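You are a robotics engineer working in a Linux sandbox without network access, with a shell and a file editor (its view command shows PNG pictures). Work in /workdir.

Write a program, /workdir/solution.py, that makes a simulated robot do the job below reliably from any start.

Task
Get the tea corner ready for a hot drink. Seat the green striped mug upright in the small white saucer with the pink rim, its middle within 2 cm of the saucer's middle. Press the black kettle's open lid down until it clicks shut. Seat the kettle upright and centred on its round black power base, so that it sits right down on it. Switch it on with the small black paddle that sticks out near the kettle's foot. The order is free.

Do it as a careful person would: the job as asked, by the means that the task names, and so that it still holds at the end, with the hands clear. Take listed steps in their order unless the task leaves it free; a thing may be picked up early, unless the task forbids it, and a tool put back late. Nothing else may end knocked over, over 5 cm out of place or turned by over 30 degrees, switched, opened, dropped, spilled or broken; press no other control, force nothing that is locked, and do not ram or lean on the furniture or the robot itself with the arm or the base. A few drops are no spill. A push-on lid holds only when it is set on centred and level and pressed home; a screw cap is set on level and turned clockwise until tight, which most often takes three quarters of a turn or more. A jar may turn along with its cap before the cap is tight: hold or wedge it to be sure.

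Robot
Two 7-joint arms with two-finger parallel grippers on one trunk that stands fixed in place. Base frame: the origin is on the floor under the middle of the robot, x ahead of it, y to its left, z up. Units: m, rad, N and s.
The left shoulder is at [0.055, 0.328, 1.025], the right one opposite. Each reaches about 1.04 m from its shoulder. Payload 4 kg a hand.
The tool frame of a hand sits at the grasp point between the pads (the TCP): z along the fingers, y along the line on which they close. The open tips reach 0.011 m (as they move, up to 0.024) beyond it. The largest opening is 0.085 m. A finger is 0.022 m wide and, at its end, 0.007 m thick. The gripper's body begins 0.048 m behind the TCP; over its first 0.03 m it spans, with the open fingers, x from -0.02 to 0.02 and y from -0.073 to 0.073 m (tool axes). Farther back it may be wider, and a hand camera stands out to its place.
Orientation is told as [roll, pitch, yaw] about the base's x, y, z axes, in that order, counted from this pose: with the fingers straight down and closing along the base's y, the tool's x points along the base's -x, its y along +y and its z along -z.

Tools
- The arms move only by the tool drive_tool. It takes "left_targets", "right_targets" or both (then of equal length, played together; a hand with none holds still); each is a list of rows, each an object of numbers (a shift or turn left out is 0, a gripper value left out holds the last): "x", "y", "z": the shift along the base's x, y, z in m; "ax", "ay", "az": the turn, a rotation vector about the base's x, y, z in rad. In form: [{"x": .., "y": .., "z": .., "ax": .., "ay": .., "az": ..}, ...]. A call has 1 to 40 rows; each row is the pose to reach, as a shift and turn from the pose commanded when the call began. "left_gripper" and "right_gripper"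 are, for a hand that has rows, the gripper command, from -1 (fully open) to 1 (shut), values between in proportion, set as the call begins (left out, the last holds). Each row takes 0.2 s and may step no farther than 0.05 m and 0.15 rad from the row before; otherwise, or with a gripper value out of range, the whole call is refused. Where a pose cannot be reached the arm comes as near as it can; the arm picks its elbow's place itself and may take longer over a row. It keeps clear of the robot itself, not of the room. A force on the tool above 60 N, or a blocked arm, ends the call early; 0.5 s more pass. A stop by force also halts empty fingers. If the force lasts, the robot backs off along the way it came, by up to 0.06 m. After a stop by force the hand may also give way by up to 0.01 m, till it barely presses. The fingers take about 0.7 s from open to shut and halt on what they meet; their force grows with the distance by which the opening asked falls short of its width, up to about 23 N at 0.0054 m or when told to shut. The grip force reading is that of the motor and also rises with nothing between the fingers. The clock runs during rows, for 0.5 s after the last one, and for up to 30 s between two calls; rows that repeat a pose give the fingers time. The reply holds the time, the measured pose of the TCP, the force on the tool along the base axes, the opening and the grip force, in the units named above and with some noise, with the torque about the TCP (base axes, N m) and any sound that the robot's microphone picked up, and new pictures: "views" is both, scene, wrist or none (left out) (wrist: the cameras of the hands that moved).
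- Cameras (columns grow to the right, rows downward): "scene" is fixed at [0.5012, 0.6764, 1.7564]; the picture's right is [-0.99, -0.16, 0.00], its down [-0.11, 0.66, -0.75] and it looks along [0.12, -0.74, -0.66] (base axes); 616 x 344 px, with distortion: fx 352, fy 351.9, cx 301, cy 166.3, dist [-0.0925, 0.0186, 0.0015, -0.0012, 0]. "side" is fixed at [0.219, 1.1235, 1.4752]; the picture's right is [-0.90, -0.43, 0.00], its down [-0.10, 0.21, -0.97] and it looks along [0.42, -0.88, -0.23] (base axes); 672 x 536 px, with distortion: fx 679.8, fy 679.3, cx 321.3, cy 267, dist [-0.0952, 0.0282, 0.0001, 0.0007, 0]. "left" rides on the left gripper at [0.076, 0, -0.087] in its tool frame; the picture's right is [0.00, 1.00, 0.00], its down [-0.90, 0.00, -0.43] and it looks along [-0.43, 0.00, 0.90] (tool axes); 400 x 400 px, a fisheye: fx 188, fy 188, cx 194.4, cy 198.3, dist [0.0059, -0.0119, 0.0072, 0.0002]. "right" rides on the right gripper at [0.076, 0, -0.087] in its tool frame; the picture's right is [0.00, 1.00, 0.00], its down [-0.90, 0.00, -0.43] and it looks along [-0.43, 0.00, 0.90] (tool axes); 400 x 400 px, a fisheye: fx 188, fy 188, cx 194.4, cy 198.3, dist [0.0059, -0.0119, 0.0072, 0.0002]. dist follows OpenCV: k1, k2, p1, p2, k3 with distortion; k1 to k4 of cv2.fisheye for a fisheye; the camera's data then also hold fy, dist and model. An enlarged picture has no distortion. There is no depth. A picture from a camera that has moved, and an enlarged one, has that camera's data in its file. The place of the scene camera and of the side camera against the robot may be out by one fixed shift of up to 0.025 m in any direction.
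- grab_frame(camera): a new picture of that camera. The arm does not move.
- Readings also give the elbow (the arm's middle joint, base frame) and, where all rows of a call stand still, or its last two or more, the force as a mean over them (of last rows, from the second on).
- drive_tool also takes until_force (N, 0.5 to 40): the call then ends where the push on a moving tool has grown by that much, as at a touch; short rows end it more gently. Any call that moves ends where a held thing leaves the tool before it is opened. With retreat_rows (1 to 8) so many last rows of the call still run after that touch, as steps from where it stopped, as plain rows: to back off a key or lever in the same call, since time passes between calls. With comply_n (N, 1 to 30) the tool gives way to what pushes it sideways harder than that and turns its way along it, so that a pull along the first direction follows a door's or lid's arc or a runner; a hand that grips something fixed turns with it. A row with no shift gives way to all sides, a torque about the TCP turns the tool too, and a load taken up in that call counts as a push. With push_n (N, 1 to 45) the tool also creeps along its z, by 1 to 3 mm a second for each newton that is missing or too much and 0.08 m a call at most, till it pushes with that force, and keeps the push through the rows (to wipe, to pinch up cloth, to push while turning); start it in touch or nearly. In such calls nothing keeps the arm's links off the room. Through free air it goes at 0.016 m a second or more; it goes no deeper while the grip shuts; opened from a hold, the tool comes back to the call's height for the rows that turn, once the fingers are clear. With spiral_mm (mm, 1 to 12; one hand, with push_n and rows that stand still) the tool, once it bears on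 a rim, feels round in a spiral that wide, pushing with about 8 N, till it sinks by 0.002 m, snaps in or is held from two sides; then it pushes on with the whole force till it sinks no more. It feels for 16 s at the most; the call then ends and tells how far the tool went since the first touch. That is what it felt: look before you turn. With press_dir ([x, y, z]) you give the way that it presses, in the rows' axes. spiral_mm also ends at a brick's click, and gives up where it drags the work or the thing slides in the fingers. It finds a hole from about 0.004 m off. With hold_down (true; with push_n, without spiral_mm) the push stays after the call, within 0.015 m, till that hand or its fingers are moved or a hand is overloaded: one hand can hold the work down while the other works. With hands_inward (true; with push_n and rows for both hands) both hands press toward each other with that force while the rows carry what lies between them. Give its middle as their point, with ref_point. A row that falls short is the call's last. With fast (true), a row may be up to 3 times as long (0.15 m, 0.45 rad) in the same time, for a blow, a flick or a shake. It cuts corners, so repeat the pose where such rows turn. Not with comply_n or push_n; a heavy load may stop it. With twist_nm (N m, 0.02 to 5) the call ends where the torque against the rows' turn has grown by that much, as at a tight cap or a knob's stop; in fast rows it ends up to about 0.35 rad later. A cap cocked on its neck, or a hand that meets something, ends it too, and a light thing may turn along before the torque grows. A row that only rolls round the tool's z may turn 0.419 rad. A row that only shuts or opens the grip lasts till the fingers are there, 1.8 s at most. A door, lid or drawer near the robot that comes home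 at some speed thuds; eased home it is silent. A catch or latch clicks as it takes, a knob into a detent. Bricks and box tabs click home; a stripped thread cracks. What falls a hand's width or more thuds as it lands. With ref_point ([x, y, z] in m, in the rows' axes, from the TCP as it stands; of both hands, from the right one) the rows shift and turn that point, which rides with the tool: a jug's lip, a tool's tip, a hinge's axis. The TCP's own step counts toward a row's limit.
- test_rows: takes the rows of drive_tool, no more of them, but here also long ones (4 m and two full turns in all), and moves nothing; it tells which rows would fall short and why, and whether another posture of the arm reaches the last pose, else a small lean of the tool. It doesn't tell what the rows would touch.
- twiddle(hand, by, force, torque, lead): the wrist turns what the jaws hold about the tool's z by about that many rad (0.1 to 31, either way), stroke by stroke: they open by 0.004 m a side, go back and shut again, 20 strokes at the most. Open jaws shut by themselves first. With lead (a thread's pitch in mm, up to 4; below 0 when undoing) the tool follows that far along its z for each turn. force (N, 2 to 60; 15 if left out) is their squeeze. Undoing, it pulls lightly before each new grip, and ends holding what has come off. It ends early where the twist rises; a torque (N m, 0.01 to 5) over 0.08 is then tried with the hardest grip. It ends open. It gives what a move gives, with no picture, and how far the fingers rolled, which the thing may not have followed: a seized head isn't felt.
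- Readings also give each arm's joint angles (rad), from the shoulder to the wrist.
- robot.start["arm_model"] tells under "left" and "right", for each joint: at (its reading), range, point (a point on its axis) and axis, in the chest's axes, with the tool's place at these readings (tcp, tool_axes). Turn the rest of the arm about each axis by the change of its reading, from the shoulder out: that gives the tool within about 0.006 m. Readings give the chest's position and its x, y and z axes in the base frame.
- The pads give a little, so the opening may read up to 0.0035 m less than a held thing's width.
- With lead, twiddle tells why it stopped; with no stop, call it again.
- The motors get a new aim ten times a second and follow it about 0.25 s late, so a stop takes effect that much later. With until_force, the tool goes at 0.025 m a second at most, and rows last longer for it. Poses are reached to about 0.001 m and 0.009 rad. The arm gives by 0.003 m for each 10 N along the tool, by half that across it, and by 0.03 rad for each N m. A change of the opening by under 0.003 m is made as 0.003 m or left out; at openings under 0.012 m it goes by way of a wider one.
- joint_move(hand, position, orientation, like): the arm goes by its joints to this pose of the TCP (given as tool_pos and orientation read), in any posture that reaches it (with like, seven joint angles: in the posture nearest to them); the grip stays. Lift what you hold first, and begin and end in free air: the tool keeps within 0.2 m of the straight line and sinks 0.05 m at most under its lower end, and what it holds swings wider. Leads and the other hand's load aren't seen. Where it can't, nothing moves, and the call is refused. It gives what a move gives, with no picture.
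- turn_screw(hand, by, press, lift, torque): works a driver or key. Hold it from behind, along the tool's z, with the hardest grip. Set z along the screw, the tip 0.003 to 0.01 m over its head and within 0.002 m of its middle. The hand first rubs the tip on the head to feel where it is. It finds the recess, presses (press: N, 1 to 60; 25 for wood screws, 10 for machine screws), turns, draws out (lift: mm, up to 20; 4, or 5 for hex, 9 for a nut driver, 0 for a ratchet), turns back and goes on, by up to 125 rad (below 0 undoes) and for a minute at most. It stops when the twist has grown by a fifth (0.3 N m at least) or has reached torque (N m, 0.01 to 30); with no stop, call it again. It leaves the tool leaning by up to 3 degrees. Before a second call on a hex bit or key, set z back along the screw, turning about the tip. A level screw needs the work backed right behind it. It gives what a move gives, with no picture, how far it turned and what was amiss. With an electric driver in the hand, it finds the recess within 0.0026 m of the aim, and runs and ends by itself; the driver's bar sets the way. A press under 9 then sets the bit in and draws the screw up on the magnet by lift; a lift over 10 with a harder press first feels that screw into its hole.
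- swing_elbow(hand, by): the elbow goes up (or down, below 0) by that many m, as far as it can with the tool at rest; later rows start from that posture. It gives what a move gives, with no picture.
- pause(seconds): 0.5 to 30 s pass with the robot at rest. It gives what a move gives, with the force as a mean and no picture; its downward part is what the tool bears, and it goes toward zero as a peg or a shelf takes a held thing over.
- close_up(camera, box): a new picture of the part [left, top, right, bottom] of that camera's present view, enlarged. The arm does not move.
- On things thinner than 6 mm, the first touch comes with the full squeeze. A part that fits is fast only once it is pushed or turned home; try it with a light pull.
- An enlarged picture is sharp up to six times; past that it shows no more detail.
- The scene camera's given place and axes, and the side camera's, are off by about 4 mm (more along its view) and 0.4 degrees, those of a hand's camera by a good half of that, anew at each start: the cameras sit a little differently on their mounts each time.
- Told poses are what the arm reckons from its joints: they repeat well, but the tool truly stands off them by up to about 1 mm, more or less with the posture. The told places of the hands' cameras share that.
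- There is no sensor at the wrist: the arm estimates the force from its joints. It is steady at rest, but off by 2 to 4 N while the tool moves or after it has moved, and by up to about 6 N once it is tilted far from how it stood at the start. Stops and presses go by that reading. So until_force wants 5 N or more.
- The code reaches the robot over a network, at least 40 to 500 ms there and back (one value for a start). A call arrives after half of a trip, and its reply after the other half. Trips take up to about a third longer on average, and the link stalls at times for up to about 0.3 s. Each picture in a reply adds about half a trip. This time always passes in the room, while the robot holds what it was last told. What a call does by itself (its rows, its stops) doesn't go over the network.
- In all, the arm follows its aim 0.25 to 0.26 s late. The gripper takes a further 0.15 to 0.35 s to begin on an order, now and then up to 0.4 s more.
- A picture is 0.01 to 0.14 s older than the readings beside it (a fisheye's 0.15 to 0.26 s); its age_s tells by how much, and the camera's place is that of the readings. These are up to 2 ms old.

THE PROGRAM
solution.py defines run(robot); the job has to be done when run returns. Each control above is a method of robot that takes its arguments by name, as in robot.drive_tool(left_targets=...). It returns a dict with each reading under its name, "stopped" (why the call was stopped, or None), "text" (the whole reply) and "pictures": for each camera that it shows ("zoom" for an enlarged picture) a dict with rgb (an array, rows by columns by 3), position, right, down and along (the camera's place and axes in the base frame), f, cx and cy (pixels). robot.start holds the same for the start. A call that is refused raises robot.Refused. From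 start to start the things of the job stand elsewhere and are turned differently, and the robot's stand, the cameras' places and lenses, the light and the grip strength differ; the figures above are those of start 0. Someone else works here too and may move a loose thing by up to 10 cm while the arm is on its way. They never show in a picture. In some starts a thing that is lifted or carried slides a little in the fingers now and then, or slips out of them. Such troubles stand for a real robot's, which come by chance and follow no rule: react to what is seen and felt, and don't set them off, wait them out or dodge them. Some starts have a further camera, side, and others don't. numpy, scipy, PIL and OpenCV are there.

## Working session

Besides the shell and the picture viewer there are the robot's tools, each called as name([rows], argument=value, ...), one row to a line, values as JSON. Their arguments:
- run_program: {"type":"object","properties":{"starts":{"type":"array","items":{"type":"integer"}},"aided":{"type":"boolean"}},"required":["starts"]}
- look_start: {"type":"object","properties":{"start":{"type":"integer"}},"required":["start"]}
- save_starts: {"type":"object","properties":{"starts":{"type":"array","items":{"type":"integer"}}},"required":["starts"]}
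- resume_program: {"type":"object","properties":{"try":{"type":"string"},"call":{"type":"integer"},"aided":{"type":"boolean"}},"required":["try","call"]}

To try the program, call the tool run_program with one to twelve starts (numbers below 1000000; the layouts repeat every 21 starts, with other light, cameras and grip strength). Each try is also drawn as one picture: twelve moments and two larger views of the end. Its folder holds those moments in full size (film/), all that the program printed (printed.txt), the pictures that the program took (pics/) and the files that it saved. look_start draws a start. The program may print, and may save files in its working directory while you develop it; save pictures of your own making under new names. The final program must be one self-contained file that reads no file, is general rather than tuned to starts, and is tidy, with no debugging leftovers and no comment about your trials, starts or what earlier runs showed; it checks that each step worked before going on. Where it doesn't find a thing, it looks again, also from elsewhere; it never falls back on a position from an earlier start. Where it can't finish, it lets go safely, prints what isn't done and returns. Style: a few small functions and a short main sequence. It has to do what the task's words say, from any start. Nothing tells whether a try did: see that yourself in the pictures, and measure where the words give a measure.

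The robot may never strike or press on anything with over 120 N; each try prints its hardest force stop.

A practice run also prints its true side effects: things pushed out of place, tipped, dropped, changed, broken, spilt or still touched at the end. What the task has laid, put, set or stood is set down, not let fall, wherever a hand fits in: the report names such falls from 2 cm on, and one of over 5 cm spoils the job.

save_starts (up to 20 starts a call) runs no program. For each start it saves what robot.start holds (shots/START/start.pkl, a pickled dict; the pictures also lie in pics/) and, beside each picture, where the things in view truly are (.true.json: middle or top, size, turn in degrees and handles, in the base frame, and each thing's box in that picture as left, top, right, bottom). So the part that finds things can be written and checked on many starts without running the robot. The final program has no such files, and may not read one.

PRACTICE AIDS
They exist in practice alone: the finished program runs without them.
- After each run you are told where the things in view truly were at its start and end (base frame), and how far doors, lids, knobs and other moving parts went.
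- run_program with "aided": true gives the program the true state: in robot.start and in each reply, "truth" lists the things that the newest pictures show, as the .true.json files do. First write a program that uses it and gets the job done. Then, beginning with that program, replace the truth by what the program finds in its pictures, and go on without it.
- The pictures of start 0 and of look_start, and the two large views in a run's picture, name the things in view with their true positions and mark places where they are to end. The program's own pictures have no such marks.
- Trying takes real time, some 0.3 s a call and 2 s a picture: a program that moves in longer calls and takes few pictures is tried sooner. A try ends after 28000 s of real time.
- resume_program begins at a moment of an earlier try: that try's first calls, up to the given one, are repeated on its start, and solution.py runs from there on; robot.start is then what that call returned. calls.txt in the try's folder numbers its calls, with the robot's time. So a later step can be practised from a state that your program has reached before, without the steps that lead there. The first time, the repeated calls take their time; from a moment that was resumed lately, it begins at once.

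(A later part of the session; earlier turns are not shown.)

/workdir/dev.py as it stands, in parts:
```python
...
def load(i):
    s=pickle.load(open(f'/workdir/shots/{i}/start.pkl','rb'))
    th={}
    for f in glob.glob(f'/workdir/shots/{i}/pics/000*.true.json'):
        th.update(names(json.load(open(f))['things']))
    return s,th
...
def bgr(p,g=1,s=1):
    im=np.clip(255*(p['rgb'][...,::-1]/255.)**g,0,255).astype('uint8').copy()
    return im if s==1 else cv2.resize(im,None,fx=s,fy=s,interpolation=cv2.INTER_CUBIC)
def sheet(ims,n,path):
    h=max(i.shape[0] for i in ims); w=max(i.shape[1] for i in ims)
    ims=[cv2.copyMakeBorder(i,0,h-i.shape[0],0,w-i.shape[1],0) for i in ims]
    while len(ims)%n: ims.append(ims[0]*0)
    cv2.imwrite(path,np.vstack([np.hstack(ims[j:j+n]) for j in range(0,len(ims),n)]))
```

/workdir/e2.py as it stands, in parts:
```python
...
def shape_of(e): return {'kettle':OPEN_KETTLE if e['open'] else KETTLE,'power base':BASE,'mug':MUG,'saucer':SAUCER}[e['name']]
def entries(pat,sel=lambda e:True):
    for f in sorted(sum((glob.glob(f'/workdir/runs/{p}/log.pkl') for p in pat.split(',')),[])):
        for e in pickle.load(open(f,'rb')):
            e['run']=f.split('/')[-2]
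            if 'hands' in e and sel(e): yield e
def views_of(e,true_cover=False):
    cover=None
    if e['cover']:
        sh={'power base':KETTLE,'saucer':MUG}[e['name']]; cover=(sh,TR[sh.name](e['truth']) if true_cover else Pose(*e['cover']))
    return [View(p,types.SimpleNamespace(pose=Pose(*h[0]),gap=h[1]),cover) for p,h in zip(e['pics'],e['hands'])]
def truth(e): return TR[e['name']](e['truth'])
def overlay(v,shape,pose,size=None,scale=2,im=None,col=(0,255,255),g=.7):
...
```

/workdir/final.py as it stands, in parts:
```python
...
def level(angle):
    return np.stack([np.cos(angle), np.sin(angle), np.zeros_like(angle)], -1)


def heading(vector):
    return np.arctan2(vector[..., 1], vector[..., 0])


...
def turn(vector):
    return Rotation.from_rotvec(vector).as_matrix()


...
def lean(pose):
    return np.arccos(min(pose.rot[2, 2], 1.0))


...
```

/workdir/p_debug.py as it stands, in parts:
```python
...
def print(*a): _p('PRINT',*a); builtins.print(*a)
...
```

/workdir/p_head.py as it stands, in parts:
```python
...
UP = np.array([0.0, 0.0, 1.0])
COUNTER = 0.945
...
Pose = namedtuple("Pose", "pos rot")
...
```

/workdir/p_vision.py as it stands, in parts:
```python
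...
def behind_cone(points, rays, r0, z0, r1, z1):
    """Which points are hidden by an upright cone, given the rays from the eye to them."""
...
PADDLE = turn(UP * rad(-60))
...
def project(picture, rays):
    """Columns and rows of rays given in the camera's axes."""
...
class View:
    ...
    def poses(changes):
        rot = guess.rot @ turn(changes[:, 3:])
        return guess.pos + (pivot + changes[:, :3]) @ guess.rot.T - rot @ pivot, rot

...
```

```bash
cd /workdir && cat > t13.py <<'E'
from e2 import *
es=list(entries('013*,014*',lambda e:e['name']=='kettle' and e['at'] is not None))
pickle.dump(es,open('v/k.pkl','wb'))
for i,e in enumerate(es):
    t=truth(e); s=''
    for p in e['pics']:
        eye=(p['position']-t.pos)@t.rot
        s+=' | d %.2f az %4.0f h %.2f %s %s'%(np.linalg.norm(eye-[0,0,.11]),np.degrees(heading(eye)),eye[2],'f' if 'dist' in p else 'z',p['rgb'].shape[:2])
    print(i,e['run'][4:],e['n'],e['tag'][:40],'open' if e['open'] else '','z %.3f lean %.1f'%(t.pos[2]-COUNTER,np.degrees(lean(t))),s)
E
python3 t13.py
```

```text
0 start21 10 shut_lid/find/spot open z -0.000 lean 0.0  | d 0.69 az  -51 h 0.43 z (400, 400) | d 0.59 az   64 h 0.43 z (400, 400)
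1 start21 16 shut_lid/approach/spot open z -0.000 lean 0.0  | d 0.39 az   -7 h 0.45 f (400, 400) | d 0.59 az   64 h 0.43 z (400, 400)
2 start21 30 seat_kettle/find/spot  z -0.000 lean 0.0  | d 0.69 az  -51 h 0.43 z (400, 400) | d 0.59 az   64 h 0.43 z (400, 400)
3 start21 40 seat_kettle/approach/spot  z -0.000 lean 0.0  | d 0.69 az  -51 h 0.43 z (400, 400) | d 0.26 az   47 h 0.23 f (400, 400)
4 start21 45 seat_kettle/see_held_kettle  z 0.047 lean 1.0  | d 0.66 az  -50 h 0.39 z (400, 400) | d 0.20 az   27 h 0.21 f (400, 400)
5 start21 48 seat_kettle/see_held_kettle  z 0.045 lean 0.0  | d 0.82 az  -52 h 0.39 z (400, 400) | d 0.20 az   28 h 0.21 f (400, 400)
6 start21 53 seat_kettle/see_held_kettle  z 0.043 lean 1.1  | d 0.39 az  -51 h 0.27 z (400, 400) | d 0.20 az   28 h 0.21 f (400, 400)
7 start21 60 seat_kettle/see_held_kettle  z 0.028 lean 1.2  | d 0.40 az  -49 h 0.28 z (400, 400) | d 0.20 az   28 h 0.21 f (400, 400)
8 start21 67 seat_kettle/see_held_kettle  z 0.028 lean 1.0  | d 0.40 az  -49 h 0.29 z (400, 400) | d 0.20 az   28 h 0.21 f (400, 400)
9 start21 79 seat_kettle/check_seated/check_seated/sp  z 0.016 lean 0.0  | d 0.41 az  -49 h 0.30 z (400, 400) | d 0.27 az   53 h 0.22 f (400, 400)
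10 start21 161 switch_on/approach/spot  z 0.016 lean 0.0  | d 1.00 az  -51 h 0.42 z (400, 400) | d 0.22 az  -49 h 0.25 f (400, 400)
11 start38 10 shut_lid/find/spot open z 0.000 lean 0.0  | d 0.65 az   27 h 0.43 z (400, 400) | d 0.57 az  154 h 0.43 z (400, 400)
12 start38 16 shut_lid/approach/spot open z 0.000 lean 0.0  | d 0.39 az   14 h 0.45 f (400, 400) | d 0.57 az  154 h 0.43 z (400, 400)
13 start38 29 seat_kettle/find/spot  z -0.000 lean 0.0  | d 0.65 az   28 h 0.43 z (400, 400) | d 0.57 az  155 h 0.43 z (400, 400)
14 start38 39 seat_kettle/approach/spot  z -0.000 lean 0.0  | d 0.65 az   28 h 0.43 z (400, 400) | d 0.26 az   50 h 0.23 f (400, 400)
15 start38 44 seat_kettle/see_held_kettle  z 0.052 lean 3.7  | d 0.63 az   28 h 0.41 z (400, 400) | d 0.20 az   27 h 0.21 f (400, 400)
16 start38 47 seat_kettle/see_held_kettle  z 0.046 lean 0.0  | d 0.76 az   -5 h 0.39 z (400, 400) | d 0.20 az   26 h 0.21 f (400, 400)
17 start38 52 seat_kettle/see_held_kettle  z 0.047 lean 0.7  | d 0.39 az  -50 h 0.27 z (400, 400) | d 0.19 az   27 h 0.21 f (400, 400)
18 start38 59 seat_kettle/see_held_kettle  z 0.030 lean 1.0  | d 0.40 az  -50 h 0.28 z (400, 400) | d 0.19 az   27 h 0.21 f (400, 400)
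19 start38 66 seat_kettle/see_held_kettle  z 0.030 lean 1.6  | d 0.40 az  -50 h 0.28 z (400, 400) | d 0.19 az   27 h 0.21 f (400, 400)
20 start38 73 seat_kettle/see_held_kettle  z 0.030 lean 1.0  | d 0.40 az  -50 h 0.28 z (400, 400) | d 0.19 az   27 h 0.21 f (400, 400)
21 start38 80 seat_kettle/see_held_kettle  z 0.031 lean 1.4  | d 0.40 az  -51 h 0.28 z (400, 400) | d 0.19 az   28 h 0.21 f (400, 400)
22 start38 92 seat_kettle/check_seated/check_seated/sp  z 0.016 lean 0.0  | d 0.41 az  -50 h 0.30 z (400, 400) | d 0.26 az   52 h 0.23 f (400, 400)
23 start38 213 switch_on/approach/spot  z 0.016 lean 0.0  | d 0.96 az  -48 h 0.42 z (400, 400) | d 0.23 az  -48 h 0.25 f (400, 400)
24 start23 10 shut_lid/find/spot open z -0.000 lean 0.0  | d 0.71 az  -55 h 0.43 z (400, 400) | d 0.68 az   43 h 0.43 z (400, 400)
25 start23 16 shut_lid/approach/spot open z -0.000 lean 0.0  | d 0.71 az  -55 h 0.43 z (400, 400) | d 0.39 az    7 h 0.45 f (400, 400)
26 start23 29 seat_kettle/find/spot  z -0.000 lean 0.0  | d 0.71 az  -55 h 0.43 z (400, 400) | d 0.68 az   43 h 0.43 z (400, 400)
27 start23 39 seat_kettle/approach/spot  z -0.000 lean 0.0  | d 0.71 az  -55 h 0.43 z (400, 400) | d 0.26 az   49 h 0.23 f (400, 400)
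28 start23 52 seat_kettle/find/spot  z -0.000 lean 0.0  | d 0.70 az  -54 h 0.43 z (400, 400) | d 0.69 az   43 h 0.43 z (400, 400)
29 start23 62 seat_kettle/approach/spot  z -0.000 lean 0.0  | d 0.70 az  -54 h 0.43 z (400, 400) | d 0.26 az   49 h 0.23 f (400, 400)
30 start23 75 seat_kettle/find/spot  z -0.000 lean 0.0  | d 0.70 az  -54 h 0.43 z (400, 400) | d 0.70 az   43 h 0.43 z (400, 400)
31 start23 85 seat_kettle/approach/spot  z -0.000 lean 0.0  | d 0.70 az  -54 h 0.43 z (400, 400) | d 0.26 az   48 h 0.23 f (400, 400)
32 start23 150 switch_on/approach/spot  z -0.000 lean 0.0  | d 0.23 az  -52 h 0.25 f (400, 400) | d 0.71 az   43 h 0.43 z (400, 400)
33 start23 165 switch_on/approach/spot  z -0.000 lean 0.0  | d 0.23 az  -54 h 0.25 f (400, 400) | d 0.71 az   43 h 0.43 z (400, 400)
34 start23 180 switch_on/approach/spot  z -0.000 lean 0.0  | d 0.23 az  -54 h 0.25 f (400, 400) | d 0.71 az   43 h 0.43 z (400, 400)
35 start25 10 shut_lid/find/spot open z -0.000 lean 0.0  | d 0.71 az  -76 h 0.43 z (400, 400) | d 0.57 az   37 h 0.43 z (400, 400)
36 start25 16 shut_lid/approach/spot open z -0.000 lean 0.0  | d 0.71 az  -76 h 0.43 z (400, 400) | d 0.39 az    1 h 0.45 f (400, 400)
37 start25 30 seat_kettle/find/spot  z -0.000 lean 0.0  | d 0.71 az  -76 h 0.43 z (400, 400) | d 0.57 az   37 h 0.43 z (400, 400)
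38 start25 40 seat_kettle/approach/spot  z -0.000 lean 0.0  | d 0.71 az  -76 h 0.43 z (400, 400) | d 0.26 az   49 h 0.23 f (400, 400)
39 start25 45 seat_kettle/see_held_kettle  z 0.048 lean 3.8  | d 0.67 az  -79 h 0.35 z (400, 400) | d 0.20 az   30 h 0.21 f (400, 400)
40 start25 48 seat_kettle/see_held_kettle  z 0.043 lean 2.0  | d 0.75 az  -66 h 0.37 z (400, 400) | d 0.20 az   30 h 0.21 f (400, 400)
41 start25 58 seat_kettle/find/spot  z 0.024 lean 20.8  | d 0.82 az  -46 h 0.66 z (400, 400) | d 0.49 az   76 h 0.39 z (400, 400)
42 start25 60 seat_kettle/find/spot  z 0.024 lean 20.8  | d 0.82 az  -46 h 0.66 z (400, 400) | d 0.49 az   76 h 0.39 z (400, 400)
43 start25 66 seat_kettle/find/spot  z 0.024 lean 20.8  | d 0.58 az  -43 h 0.60 z (400, 400) | d 0.49 az   76 h 0.39 z (400, 400)
44 start25 68 seat_kettle/find/spot  z 0.024 lean 20.8  | d 0.58 az  -43 h 0.60 z (400, 400) | d 0.49 az   76 h 0.39 z (400, 400)
45 start25 80 seat_kettle/approach/spot  z 0.024 lean 20.8  | d 0.82 az  -46 h 0.66 z (400, 400) | d 0.25 az   61 h 0.21 f (400, 400)
46 start25 82 seat_kettle/approach/spot  z 0.024 lean 20.8  | d 0.82 az  -46 h 0.66 z (400, 400) | d 0.25 az   61 h 0.21 f (400, 400)
47 start25 90 seat_kettle/find/spot  z 0.024 lean 20.8  | d 0.82 az  -46 h 0.66 z (400, 400) | d 0.49 az   76 h 0.39 z (400, 400)
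48 start25 96 seat_kettle/find/spot  z 0.024 lean 20.8  | d 0.58 az  -43 h 0.60 z (400, 400) | d 0.49 az   76 h 0.39 z (400, 400)
49 start25 98 seat_kettle/find/spot  z 0.024 lean 20.8  | d 0.58 az  -43 h 0.60 z (400, 400) | d 0.49 az   76 h 0.39 z (400, 400)
50 start25 110 seat_kettle/approach/spot  z 0.024 lean 20.8  | d 0.82 az  -46 h 0.66 z (400, 400) | d 0.24 az   59 h 0.21 f (400, 400)
51 start25 112 seat_kettle/approach/spot  z 0.024 lean 20.8  | d 0.82 az  -46 h 0.66 z (400, 400) | d 0.24 az   59 h 0.21 f (400, 400)
52 start25 174 switch_on/approach/spot  z 0.024 lean 20.8  | d 0.20 az  -64 h 0.28 f (400, 400) | d 0.49 az   76 h 0.39 z (400, 400)
53 start26 10 shut_lid/find/spot open z -0.000 lean 0.0  | d 0.59 az -127 h 0.43 z (400, 400) | d 0.60 az    8 h 0.43 z (400, 400)
54 start26 16 shut_lid/approach/spot open z -0.000 lean 0.0  | d 0.59 az -127 h 0.43 z (400, 400) | d 0.38 az   -5 h 0.45 f (400, 400)
55 start26 30 seat_kettle/find/spot  z -0.000 lean 0.0  | d 0.59 az -127 h 0.43 z (400, 400) | d 0.60 az    8 h 0.43 z (400, 400)
56 start26 40 seat_kettle/approach/spot  z -0.000 lean 0.0  | d 0.59 az -127 h 0.43 z (400, 400) | d 0.25 az  -46 h 0.23 f (400, 400)
57 start26 45 seat_kettle/see_held_kettle  z 0.047 lean 1.0  | d 0.57 az -128 h 0.38 z (400, 400) | d 0.20 az  -29 h 0.21 f (400, 400)
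58 start26 48 seat_kettle/see_held_kettle  z 0.042 lean 0.0  | d 0.66 az -126 h 0.39 z (400, 400) | d 0.20 az  -27 h 0.21 f (400, 400)
59 start26 53 seat_kettle/see_held_kettle  z 0.041 lean 0.7  | d 0.39 az -126 h 0.28 z (400, 400) | d 0.20 az  -28 h 0.21 f (400, 400)
60 start26 62 seat_kettle/see_held_kettle  z 0.026 lean 0.8  | d 0.41 az -122 h 0.29 z (400, 400) | d 0.20 az  -27 h 0.21 f (400, 400)
61 start26 76 seat_kettle/check_seated/check_seated/sp  z 0.016 lean 0.0  | d 0.41 az -123 h 0.30 z (400, 400) | d 0.27 az  -50 h 0.23 f (400, 400)
62 start26 165 switch_on/approach/spot  z 0.016 lean 0.0  | d 0.84 az -125 h 0.42 z (400, 400) | d 0.22 az  -53 h 0.25 f (400, 400)
63 start29 10 shut_lid/find/spot open z -0.000 lean 0.0  | d 0.53 az  -63 h 0.43 z (400, 400) | d 0.69 az   65 h 0.43 z (400, 400)
64 start29 16 shut_lid/approach/spot open z -0.000 lean 0.0  | d 0.39 az   -6 h 0.45 f (400, 400) | d 0.69 az   65 h 0.43 z (400, 400)
65 start29 29 seat_kettle/find/spot  z -0.000 lean 0.0  | d 0.53 az  -63 h 0.43 z (400, 400) | d 0.69 az   65 h 0.43 z (400, 400)
66 start29 39 seat_kettle/approach/spot  z -0.000 lean 0.0  | d 0.53 az  -63 h 0.43 z (400, 400) | d 0.26 az   48 h 0.23 f (400, 400)
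67 start29 44 seat_kettle/see_held_kettle  z 0.058 lean 6.5  | d 0.50 az  -65 h 0.38 z (400, 400) | d 0.19 az   31 h 0.21 f (400, 400)
68 start29 47 seat_kettle/see_held_kettle  z 0.045 lean 1.4  | d 0.63 az  -58 h 0.38 z (400, 400) | d 0.19 az   32 h 0.21 f (400, 400)
69 start29 52 seat_kettle/see_held_kettle  z 0.042 lean 2.1  | d 0.39 az  -50 h 0.26 z (400, 400) | d 0.19 az   32 h 0.21 f (400, 400)
70 start29 59 seat_kettle/see_held_kettle  z 0.028 lean 2.0  | d 0.39 az  -51 h 0.28 z (400, 400) | d 0.19 az   32 h 0.21 f (400, 400)
71 start29 71 seat_kettle/check_seated/check_seated/sp  z 0.020 lean 3.4  | d 0.39 az  -50 h 0.28 z (400, 400) | d 0.26 az   56 h 0.24 f (400, 400)
72 start29 88 seat_kettle/find/spot  z 0.020 lean 3.4  | d 0.79 az  -53 h 0.37 z (400, 400) | d 0.44 az   63 h 0.42 z (400, 400)
73 start29 98 seat_kettle/approach/spot  z 0.020 lean 3.4  | d 0.79 az  -53 h 0.37 z (400, 400) | d 0.25 az   48 h 0.23 f (400, 400)
74 start29 107 seat_kettle/find/spot  z 0.020 lean 3.6  | d 0.79 az  -50 h 0.37 z (400, 400) | d 0.45 az   65 h 0.43 z (400, 400)
75 start29 117 seat_kettle/approach/spot  z 0.020 lean 3.6  | d 0.79 az  -50 h 0.37 z (400, 400) | d 0.25 az   50 h 0.23 f (400, 400)
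76 start29 242 switch_on/approach/spot  z 0.020 lean 3.7  | d 0.23 az  -55 h 0.24 f (400, 400) | d 0.45 az   68 h 0.43 z (400, 400)
77 start29 256 switch_on/approach/spot  z 0.020 lean 3.7  | d 0.23 az  -54 h 0.24 f (400, 400) | d 0.45 az   68 h 0.43 z (400, 400)
78 start29 269 switch_on/approach/spot  z 0.020 lean 3.7  | d 0.23 az  -54 h 0.24 f (400, 400) | d 0.45 az   68 h 0.43 z (400, 400)
79 start33 10 shut_lid/find/spot open z -0.000 lean 0.0  | d 0.68 az  -74 h 0.43 z (400, 400) | d 0.56 az   47 h 0.43 z (400, 400)
80 start33 16 shut_lid/approach/spot open z -0.000 lean 0.0  | d 0.68 az  -74 h 0.43 z (400, 400) | d 0.39 az    8 h 0.45 f (400, 400)
81 start33 29 seat_kettle/find/spot  z -0.000 lean 0.0  | d 0.68 az  -74 h 0.43 z (400, 400) | d 0.56 az   47 h 0.43 z (400, 400)
82 start33 39 seat_kettle/approach/spot  z -0.000 lean 0.0  | d 0.68 az  -74 h 0.43 z (400, 400) | d 0.26 az   47 h 0.23 f (400, 400)
83 start33 44 seat_kettle/see_held_kettle  z 0.055 lean 5.5  | d 0.65 az  -74 h 0.37 z (400, 400) | d 0.19 az   31 h 0.21 f (400, 400)
84 start33 47 seat_kettle/see_held_kettle  z 0.041 lean 0.8  | d 0.75 az  -66 h 0.38 z (400, 400) | d 0.19 az   30 h 0.21 f (400, 400)
85 start33 52 seat_kettle/see_held_kettle  z 0.042 lean 1.5  | d 0.39 az  -53 h 0.27 z (400, 400) | d 0.20 az   30 h 0.21 f (400, 400)
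86 start33 59 seat_kettle/see_held_kettle  z 0.025 lean 0.0  | d 0.40 az  -50 h 0.29 z (400, 400) | d 0.20 az   29 h 0.21 f (400, 400)
87 start33 73 seat_kettle/check_seated/check_seated/sp  z 0.016 lean 0.0  | d 0.40 az  -48 h 0.30 z (400, 400) | d 0.27 az   53 h 0.24 f (400, 400)
88 start33 138 switch_on/approach/spot  z 0.016 lean 0.0  | d 0.23 az  -53 h 0.25 f (400, 400) | d 0.42 az   42 h 0.42 z (400, 400)
89 start40 10 shut_lid/find/spot open z -0.000 lean 0.0  | d 0.66 az  -70 h 0.43 z (400, 400) | d 0.54 az   63 h 0.43 z (400, 400)
90 start40 16 shut_lid/approach/spot open z -0.000 lean 0.0  | d 0.66 az  -70 h 0.43 z (400, 400) | d 0.39 az    5 h 0.45 f (400, 400)
91 start40 29 seat_kettle/find/spot  z -0.000 lean 0.0  | d 0.66 az  -70 h 0.43 z (400, 400) | d 0.54 az   63 h 0.43 z (400, 400)
92 start40 39 seat_kettle/approach/spot  z -0.000 lean 0.0  | d 0.66 az  -70 h 0.43 z (400, 400) | d 0.25 az   43 h 0.23 f (400, 400)
93 start40 44 seat_kettle/see_held_kettle  z 0.052 lean 3.6  | d 0.63 az  -71 h 0.39 z (400, 400) | d 0.20 az   29 h 0.21 f (400, 400)
94 start40 47 seat_kettle/see_held_kettle  z 0.044 lean 0.0  | d 0.80 az  -58 h 0.39 z (400, 400) | d 0.19 az   30 h 0.21 f (400, 400)
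95 start40 52 seat_kettle/see_held_kettle  z 0.042 lean 0.4  | d 0.39 az  -49 h 0.27 z (400, 400) | d 0.20 az   28 h 0.21 f (400, 400)
96 start40 59 seat_kettle/see_held_kettle  z 0.027 lean 1.0  | d 0.41 az  -50 h 0.30 z (400, 400) | d 0.20 az   27 h 0.21 f (400, 400)
97 start40 66 seat_kettle/see_held_kettle  z 0.027 lean 0.0  | d 0.40 az  -50 h 0.29 z (400, 400) | d 0.20 az   27 h 0.21 f (400, 400)
98 start40 75 seat_kettle/see_held_kettle  z 0.028 lean 0.6  | d 0.41 az  -49 h 0.29 z (400, 400) | d 0.20 az   27 h 0.21 f (400, 400)
99 start40 84 seat_kettle/see_held_kettle  z 0.027 lean 0.9  | d 0.41 az  -49 h 0.30 z (400, 400) | d 0.20 az   27 h 0.21 f (400, 400)
100 start40 98 seat_kettle/check_seated/check_seated/sp  z 0.016 lean 0.0  | d 0.41 az  -50 h 0.30 z (400, 400) | d 0.27 az   50 h 0.24 f (400, 400)
101 start40 162 switch_on/approach/spot  z 0.016 lean 0.0  | d 0.99 az  -49 h 0.42 z (400, 400) | d 0.22 az  -49 h 0.25 f (400, 400)
```

```bash
cd /workdir && cat > t14.py <<'E'
from e2 import *
es=pickle.load(open('v/k.pkl','rb'))
sel=[tuple(map(int,a.split(':'))) for a in sys.argv[1:]]
ims=[]
for i,j in sel:
    e=es[i]; v=views_of(e)[j]
    im=overlay(v,shape_of(e),truth(e),660,3,col=(0,0,255),g=.55); cv2.putText(im,'%d %s #%d %s'%(i,e['run'],e['n'],'lr'[j]),(2,14),0,.5,(255,0,0),1); ims.append(im)
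sheet(ims,3,'v/a.png')
E
python3 t14.py 3:1 38:1 56:1 66:1 82:1 92:1
```

```text
(no output)
```

View /workdir/v/a.png

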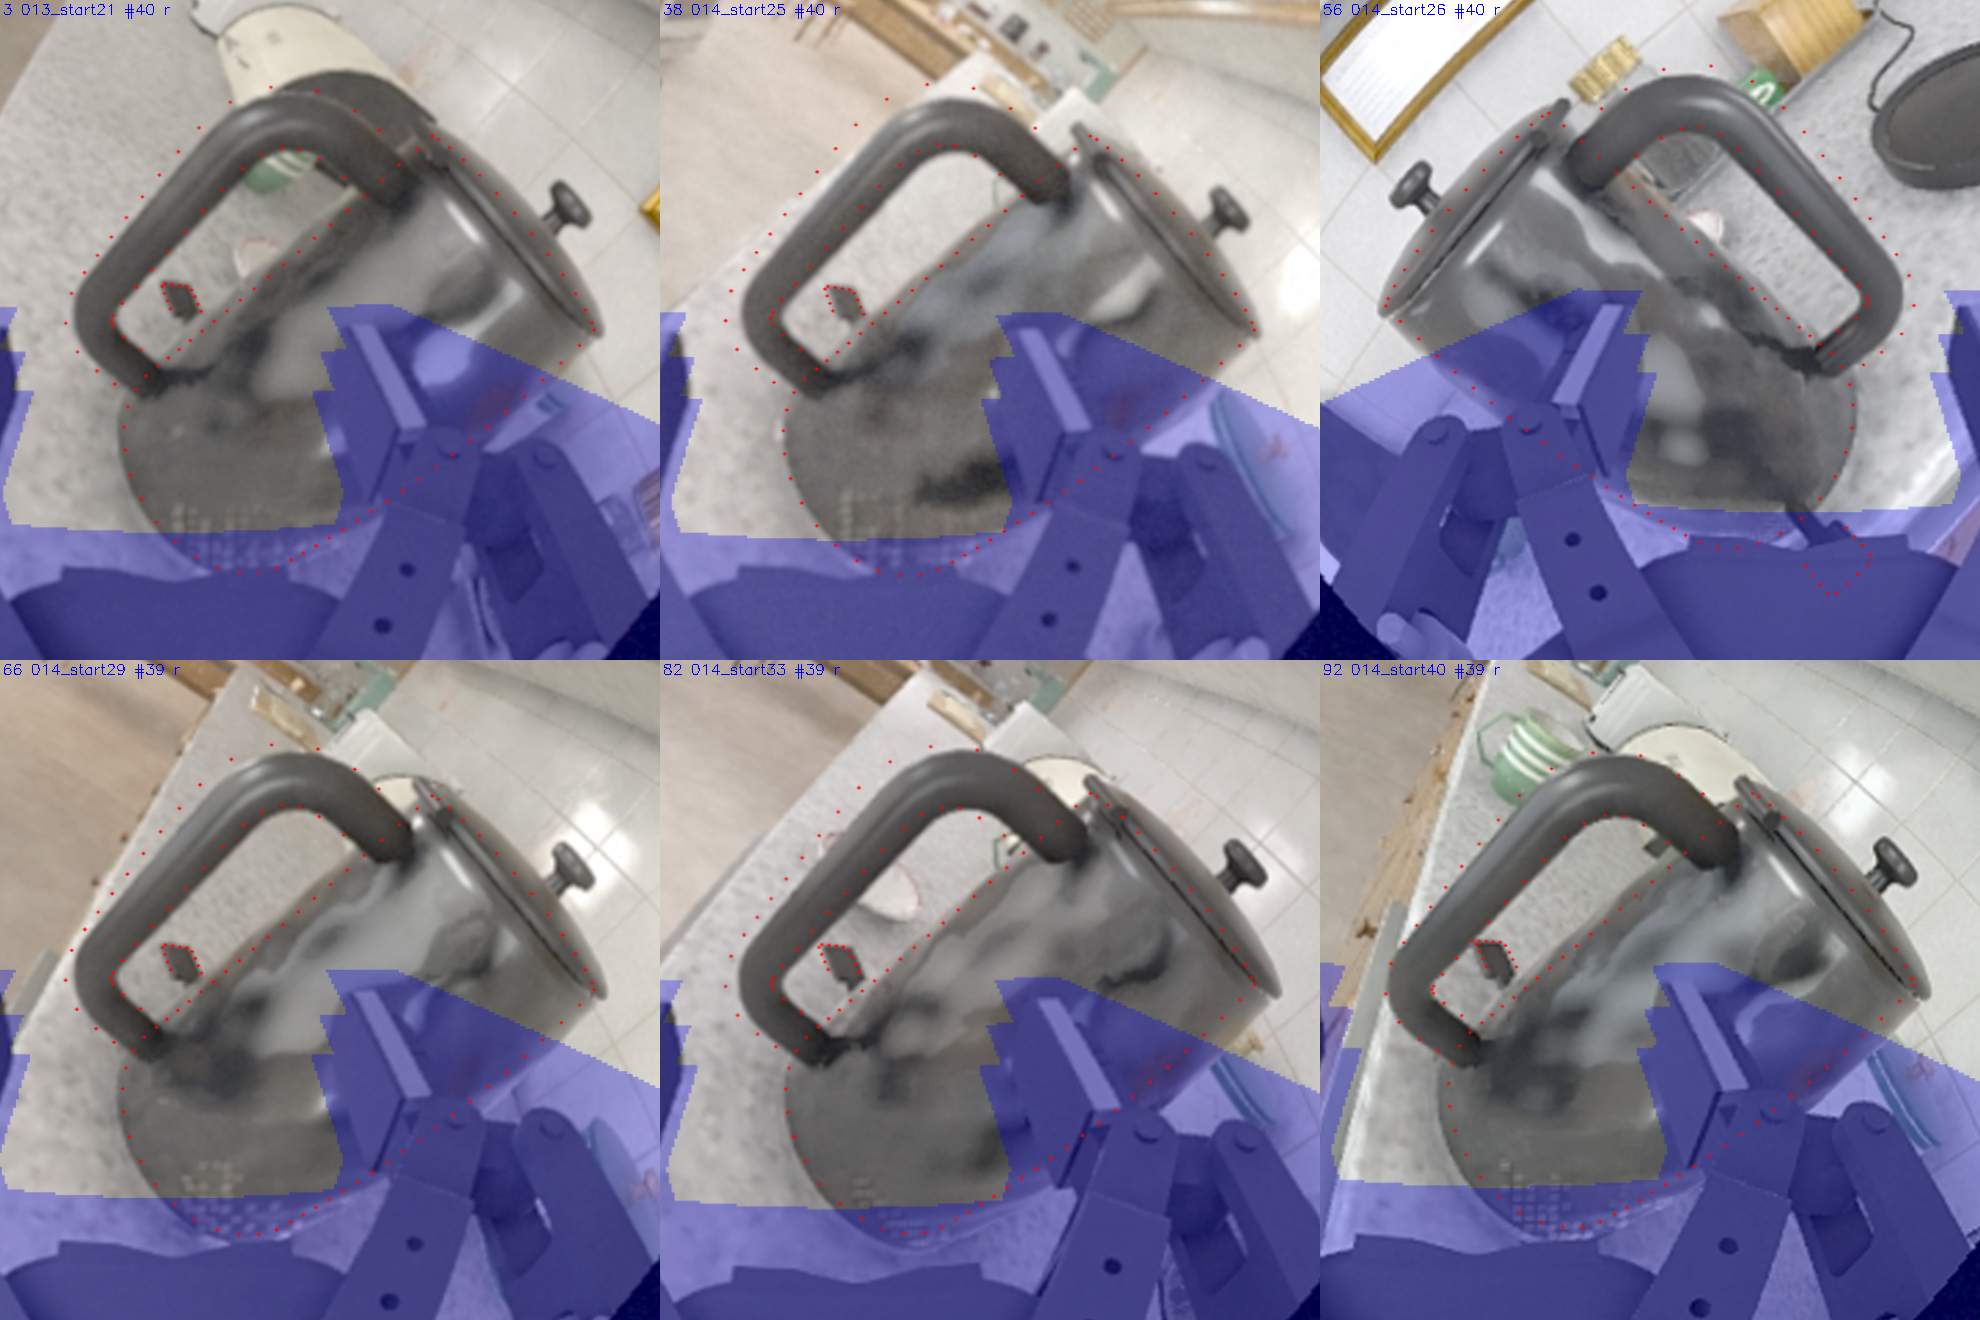

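```bash
cd /workdir && python3 t14.py 9:0 61:0 87:0 2:0 37:1 55:0
```

```text
(no output)
```

View /workdir/v/a.png

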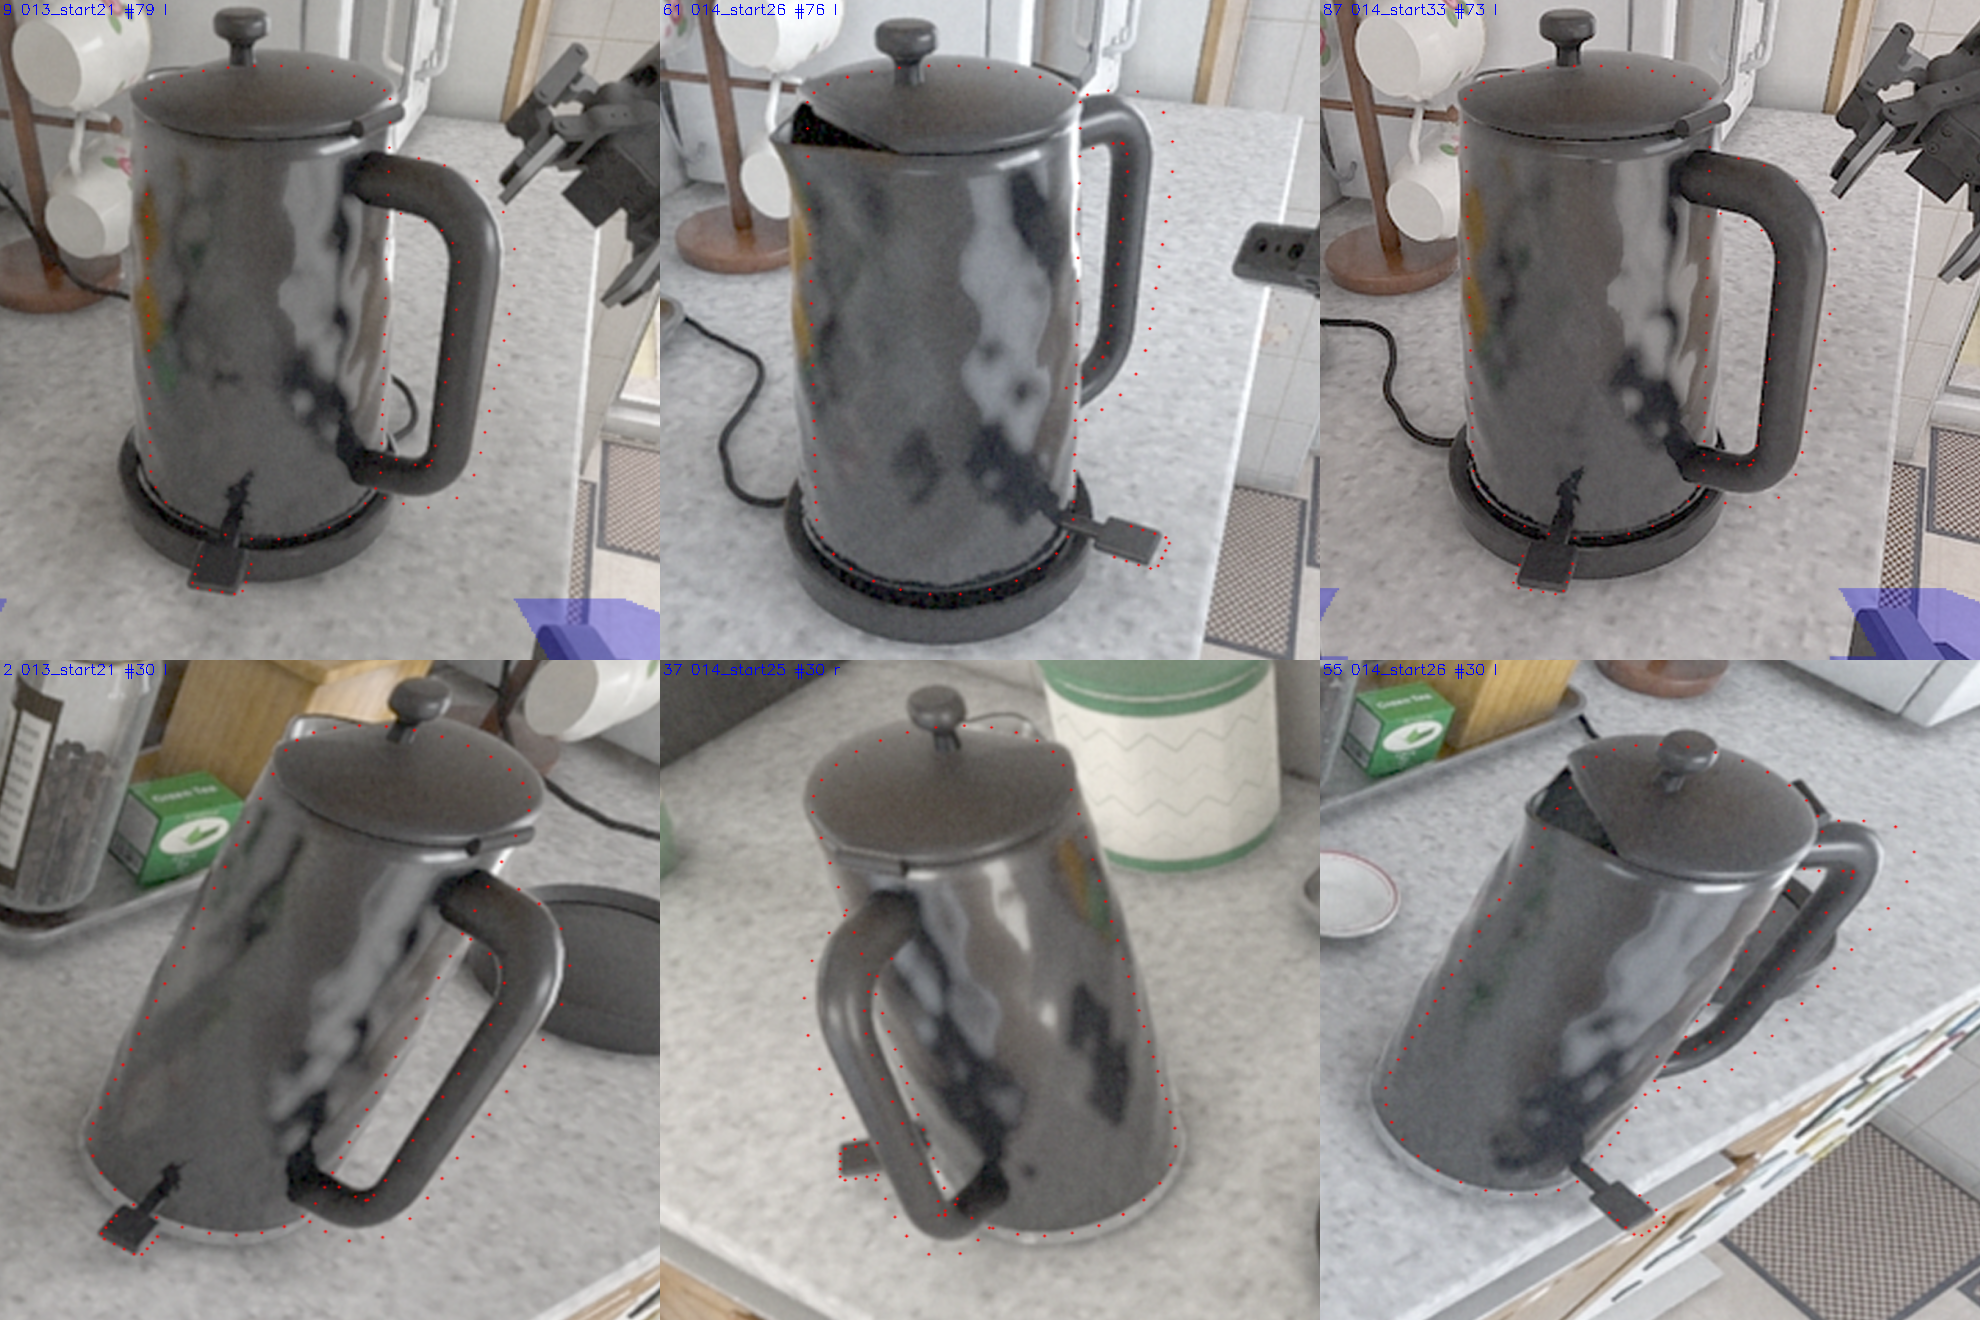

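```bash
cd /workdir && cat > t15.py <<'E'
from e2 import *
from scipy.ndimage import gaussian_filter1d
from scipy.sparse import lil_matrix
es=pickle.load(open('v/k.pkl','rb'))
V=[]; seen=set()
for i,e in enumerate(es):
    t=truth(e)
    if e['open'] or lean(t)>1e-3 or 'held' in e['tag']: continue
    for j,v in enumerate(views_of(e)):
        key=(e['run'],j,tuple((v.eye*20).round()),tuple((t.pos*20).round()))
        if key in seen or np.linalg.norm(v.eye-t.pos)>.9: continue
        seen.add(key); V.append((i,j,e['run'],v,t,Pose(*e['hands'][j][0])))
runs=sorted({x[2] for x in V}); poses=sorted({(x[2],tuple(x[4].pos.round(2))) for x in V})
print(len(V),len(runs),len(poses))
H0=np.array([[.070,.190],[.093,.190],[.106,.185],[.114,.172],[.1155,.150],[.1165,.075],[.115,.060],[.107,.050],[.082,.044]])
# model: handle(18) rod r0 z0 r1 z1 | lid r z h | knob x r z rod | paddle u0 u1 w z
M0=np.r_[H0.ravel(),.010,.071,.009,.056,.205, .057,.209,.012, -.012,.008,.235,.004, .097,.120,.012,.022]
SEG=[2,1,1,2,6,1,1,2]
def rows(M,eye):
    H=M[:18].reshape(9,2); H=np.c_[H[:,0],0*H[:,0],H[:,1]]; rod,r0,z0,r1,z1,rl,zl,hl,kx,kr,kz,krod,u0,u1,w,pz=M[18:]
    P=np.vstack([H[k]+((np.arange(n)+.5)/n)[:,None]*(H[k+1]-H[k]) for k,n in enumerate(SEG)]); T=np.repeat(np.diff(H,axis=0),SEG,0)
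    out=[np.c_[P,s*T,0*P,np.full(len(P),rod),np.full(len(P),0)] for s in(1,-1)]
    slope=(r1-r0)/(z1-z0); front=heading(eye); half=np.arccos((r0+slope*(eye[2]-z0))/np.hypot(*eye[:2]))
    o=level(front+np.linspace(-.95,.95,14)*half); out.append(np.c_[o*r0+UP*z0,np.cross(UP,o),o-UP,0*o[:,0],0*o[:,0]+1])
    sh=np.linspace(.04,.96,18)[:,None]
    for s in(1,-1):
        o=level(front+s*half+0*sh[:,0]); out.append(np.c_[o*(r0+sh*(r1-r0))+UP*(z0+sh*(z1-z0)),UP+slope*o,o,0*sh,0*sh+2])
    sc=np.array([rl,rl,hl]); e=(eye-zl*UP)/sc; d=np.linalg.norm(e); u=np.cross(UP,e); u/=np.linalg.norm(u); vv=np.cross(e/d,u); a=np.linspace(.05,np.pi-.05,14)[:,None]
    p=(e/d**2+np.sqrt(1-1/d**2)*(np.cos(a)*u+np.sin(a)*vv))*sc; out.append(np.c_[p+zl*UP,(np.cos(a)*vv-np.sin(a)*u)*sc,p+.01*UP,0*a,0*a+3])
    o=level(front+np.array([1.57,2.4,np.pi,-2.4,-1.57])); p=o*kr+[kx,0,kz]; tn=np.cross(UP,o); tn[[0,-1]]=UP; out.append(np.c_[p,tn,o+UP*.5,0*o[:,0]+krod,0*o[:,0]+4])
    C=np.array([[u0,-w,pz],[u1,-w,pz],[u1,w,pz],[u0,w,pz]])@PADDLE.T
    p=np.vstack([C[k]+np.array([[.25],[.75]])*(C[k+1]-C[k]) for k in range(3)]); out.append(np.c_[p,np.repeat(np.diff(C,axis=0),2,0),p-C.mean(0),np.zeros(6),np.full(6,5)])
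    R=np.vstack(out); rays=R[:,:3]-eye; n=np.cross(R[:,3:6],rays); n/=np.linalg.norm(n,axis=1,keepdims=True); n[(n*R[:,6:9]).sum(1)<0]*=-1
    return R[:,:3]+R[:,9:10]*n,n,R[:,10].astype(int),behind_cone(R[:,:3],rays,r0,z0,r1,z1)
nM=len(M0); nC=12*len(runs)
def geo(x,k):
    i,j,run,v,t,h=V[k]; c=x[nM+12*runs.index(run)+6*j:][:6]; q=x[nM+nC+4*poses.index((run,tuple(t.pos.round(2)))):][:4]
    eye=v.eye+h.rot@c[:3]; ax=turn(h.rot@c[3:])@v.axes; R=t.rot@turn(UP*q[3]); pos=t.pos+q[:3]
    return (eye-pos)@R,R.T@ax
x=np.r_[M0,np.zeros(nC+4*len(poses))]
for it,win in enumerate([.005,.004,.003,.0025]):
    obs=[]
    for k,(i,j,run,v,t,h) in enumerate(V):
        eye,A=geo(x,k); X,n,part,hid=rows(x[:nM],eye); s=np.linspace(-.008,.008,65)
        rays=X[:,None]+s[None,:,None]*n[:,None]-eye
        c=cv2.remap(v.cues['dark'],*project(v.picture,rays@A),cv2.INTER_LINEAR,borderValue=np.nan)
        g=-gaussian_filter1d(c,3,axis=1,order=1)*12; g[:,abs(s)>win]=0; ok=np.isfinite(g).all(1)&~hid; g=np.nan_to_num(g); b=g.argmax(1); st=g.max(1)
        ok&=(st>.35)&(abs(s[b])<win-.0002); obs.append((ok,rays[np.arange(len(b)),b]@A,part))
    def res(x):
        r=[]
        for k,(ok,ray,part) in enumerate(obs):
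            eye,A=geo(x,k); X,n,_,_=rows(x[:nM],eye); d=ray@A.T; d*=(np.linalg.norm(X-eye,axis=1)/np.linalg.norm(d,axis=1))[:,None]
            r.append((((eye+d-X)*n).sum(1))[ok]/.0007)
        return r
    def f(x):
        r=np.concatenate(res(x)); r=np.sign(r)*np.sqrt(np.log1p(r*r))
        return np.r_[r,(x[:nM]-M0)/.004,x[nM:nM+nC]/np.tile([.0015]*3+[.003]*3,2*len(runs))*2,x[nM+nC:]/np.tile([.0003,.0003,.0003,.005],len(poses))*2]
    cnt=[o[0].sum() for o in obs]; S=lil_matrix((sum(cnt)+len(x),len(x))); a=0
    for k,c in enumerate(cnt):
        i,j,run,v,t,h=V[k]; S[a:a+c,:nM]=1; b=nM+12*runs.index(run)+6*j; S[a:a+c,b:b+6]=1; b=nM+nC+4*poses.index((run,tuple(t.pos.round(2)))); S[a:a+c,b:b+4]=1; a+=c
    for k in range(len(x)): S[a+k,k]=1
    x=least_squares(f,x,jac_sparsity=S,x_scale=.001,max_nfev=12).x
    r=res(x); pr=np.concatenate([o[2][o[0]] for o in obs]); r=np.concatenate(r)*.7
    print(it,[(p,int((pr==p).sum()),round(np.median(abs(r[pr==p])),2)) for p in range(6)])
print((x[:18].reshape(9,2)*1000).round(1)); print('rod r0 z0 r1 z1',(x[18:23]*1000).round(1),'lid',(x[23:26]*1000).round(1),'knob',(x[26:30]*1000).round(1),'paddle',(x[30:34]*1000).round(1))
C=x[nM:nM+nC].reshape(-1,6); print(np.c_[C[:,:3]*1000,np.degrees(C[:,3:])].round(2))
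E
time python3 t15.py
```

```text
43 8 15
0 [(0, 1191, np.float64(0.31)), (1, 356, np.float64(0.72)), (2, 1082, np.float64(1.34)), (3, 445, np.float64(0.7)), (4, 146, np.float64(0.38)), (5, 216, np.float64(0.58))]
1 [(0, 1240, np.float64(0.27)), (1, 329, np.float64(0.55)), (2, 1067, np.float64(1.26)), (3, 463, np.float64(0.42)), (4, 180, np.float64(0.29)), (5, 216, np.float64(0.52))]
2 [(0, 1259, np.float64(0.27)), (1, 316, np.float64(0.45)), (2, 1000, np.float64(1.08)), (3, 439, np.float64(0.4)), (4, 179, np.float64(0.29)), (5, 217, np.float64(0.56))]
3 [(0, 1288, np.float64(0.27)), (1, 317, np.float64(0.49)), (2, 1127, np.float64(1.17)), (3, 477, np.float64(0.47)), (4, 180, np.float64(0.29)), (5, 222, np.float64(0.57))]
[[ 71.1 188.4]
 [ 93.3 189.1]
 [104.5 181.8]
 [110.3 173.7]
 [112.5 162. ]
 [118.5  75.8]
 [115.6  61.7]
 [104.2  50.4]
 [ 80.5  43. ]]
rod r0 z0 r1 z1 [  9.8  73.8  11.1  55.3 211.7] lid [ 56.2 209.1   8.2] knob [-12.5   7.  232.4   4.1] paddle [ 97.1 122.5  13.   22. ]
[[-0.86  1.79  0.97 -0.03 -0.15 -0.01]
 [-1.32  0.16  0.53 -0.16  0.21  0.22]
 [ 0.29 -0.96 -1.1   0.05  0.02  0.02]
 [ 1.56  2.13 -5.11 -0.15  0.03 -0.05]
 [-1.6   0.56 -0.56 -0.04 -0.09  0.05]
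 [-0.35  3.19 -4.23  0.12  0.16  0.01]
 [-1.16  0.02 -0.48 -0.03 -0.19  0.1 ]
 [ 1.63 -1.79 -0.82 -0.09 -0.35 -0.08]
 [ 0.11  1.23 -3.49 -0.45 -0.11  0.2 ]
 [-0.8   0.24 -0.21 -0.04  0.07  0.17]
 [-0.78 -0.48  0.39  0.09 -0.09  0.08]
 [-0.89  0.29  1.49 -0.17  0.17  0.27]
 [-1.65  0.44 -0.17  0.13 -0.11  0.18]
 [-3.04 -1.36  5.81  0.37  0.13  0.13]
 [-1.2   0.23 -0.18 -0.12 -0.08 -0.19]
 [-3.12  1.41  5.67 -0.24 -0.08 -0.09]]
real	0m43.061s
user	0m42.941s
sys	0m0.264s
```

```bash
cd /workdir && cat > t16.py <<'E'
from dev import *
ims=[]
for i in (21,23,25,38,33,40-21):
    s,_=load(i); p=s['pictures']['right']; im=bgr(p,.55,1)[170:400,40:360]
    ims.append(cv2.resize(im,None,fx=2,fy=2,interpolation=cv2.INTER_CUBIC)); print(i,p['f'],p.get('fy'),p['cx'],p['cy'],p['dist'],s['right_finger_gap'])
sheet(ims,3,'v/a.png')
E
python3 t16.py
```

```text
21 188.0 188.0 194.4 198.3 [ 0.0059 -0.0119  0.0072  0.0002] 0.0853
23 188.0 188.0 194.4 198.3 [ 0.0059 -0.0119  0.0072  0.0002] 0.0852
25 188.0 188.0 194.4 198.3 [ 0.0059 -0.0119  0.0072  0.0002] 0.0852
38 188.0 188.0 194.4 198.3 [ 0.0059 -0.0119  0.0072  0.0002] 0.0852
33 188.0 188.0 194.4 198.3 [ 0.0059 -0.0119  0.0072  0.0002] 0.0852
19 188.0 188.0 194.4 198.3 [ 0.0059 -0.0119  0.0072  0.0002] 0.0851
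```

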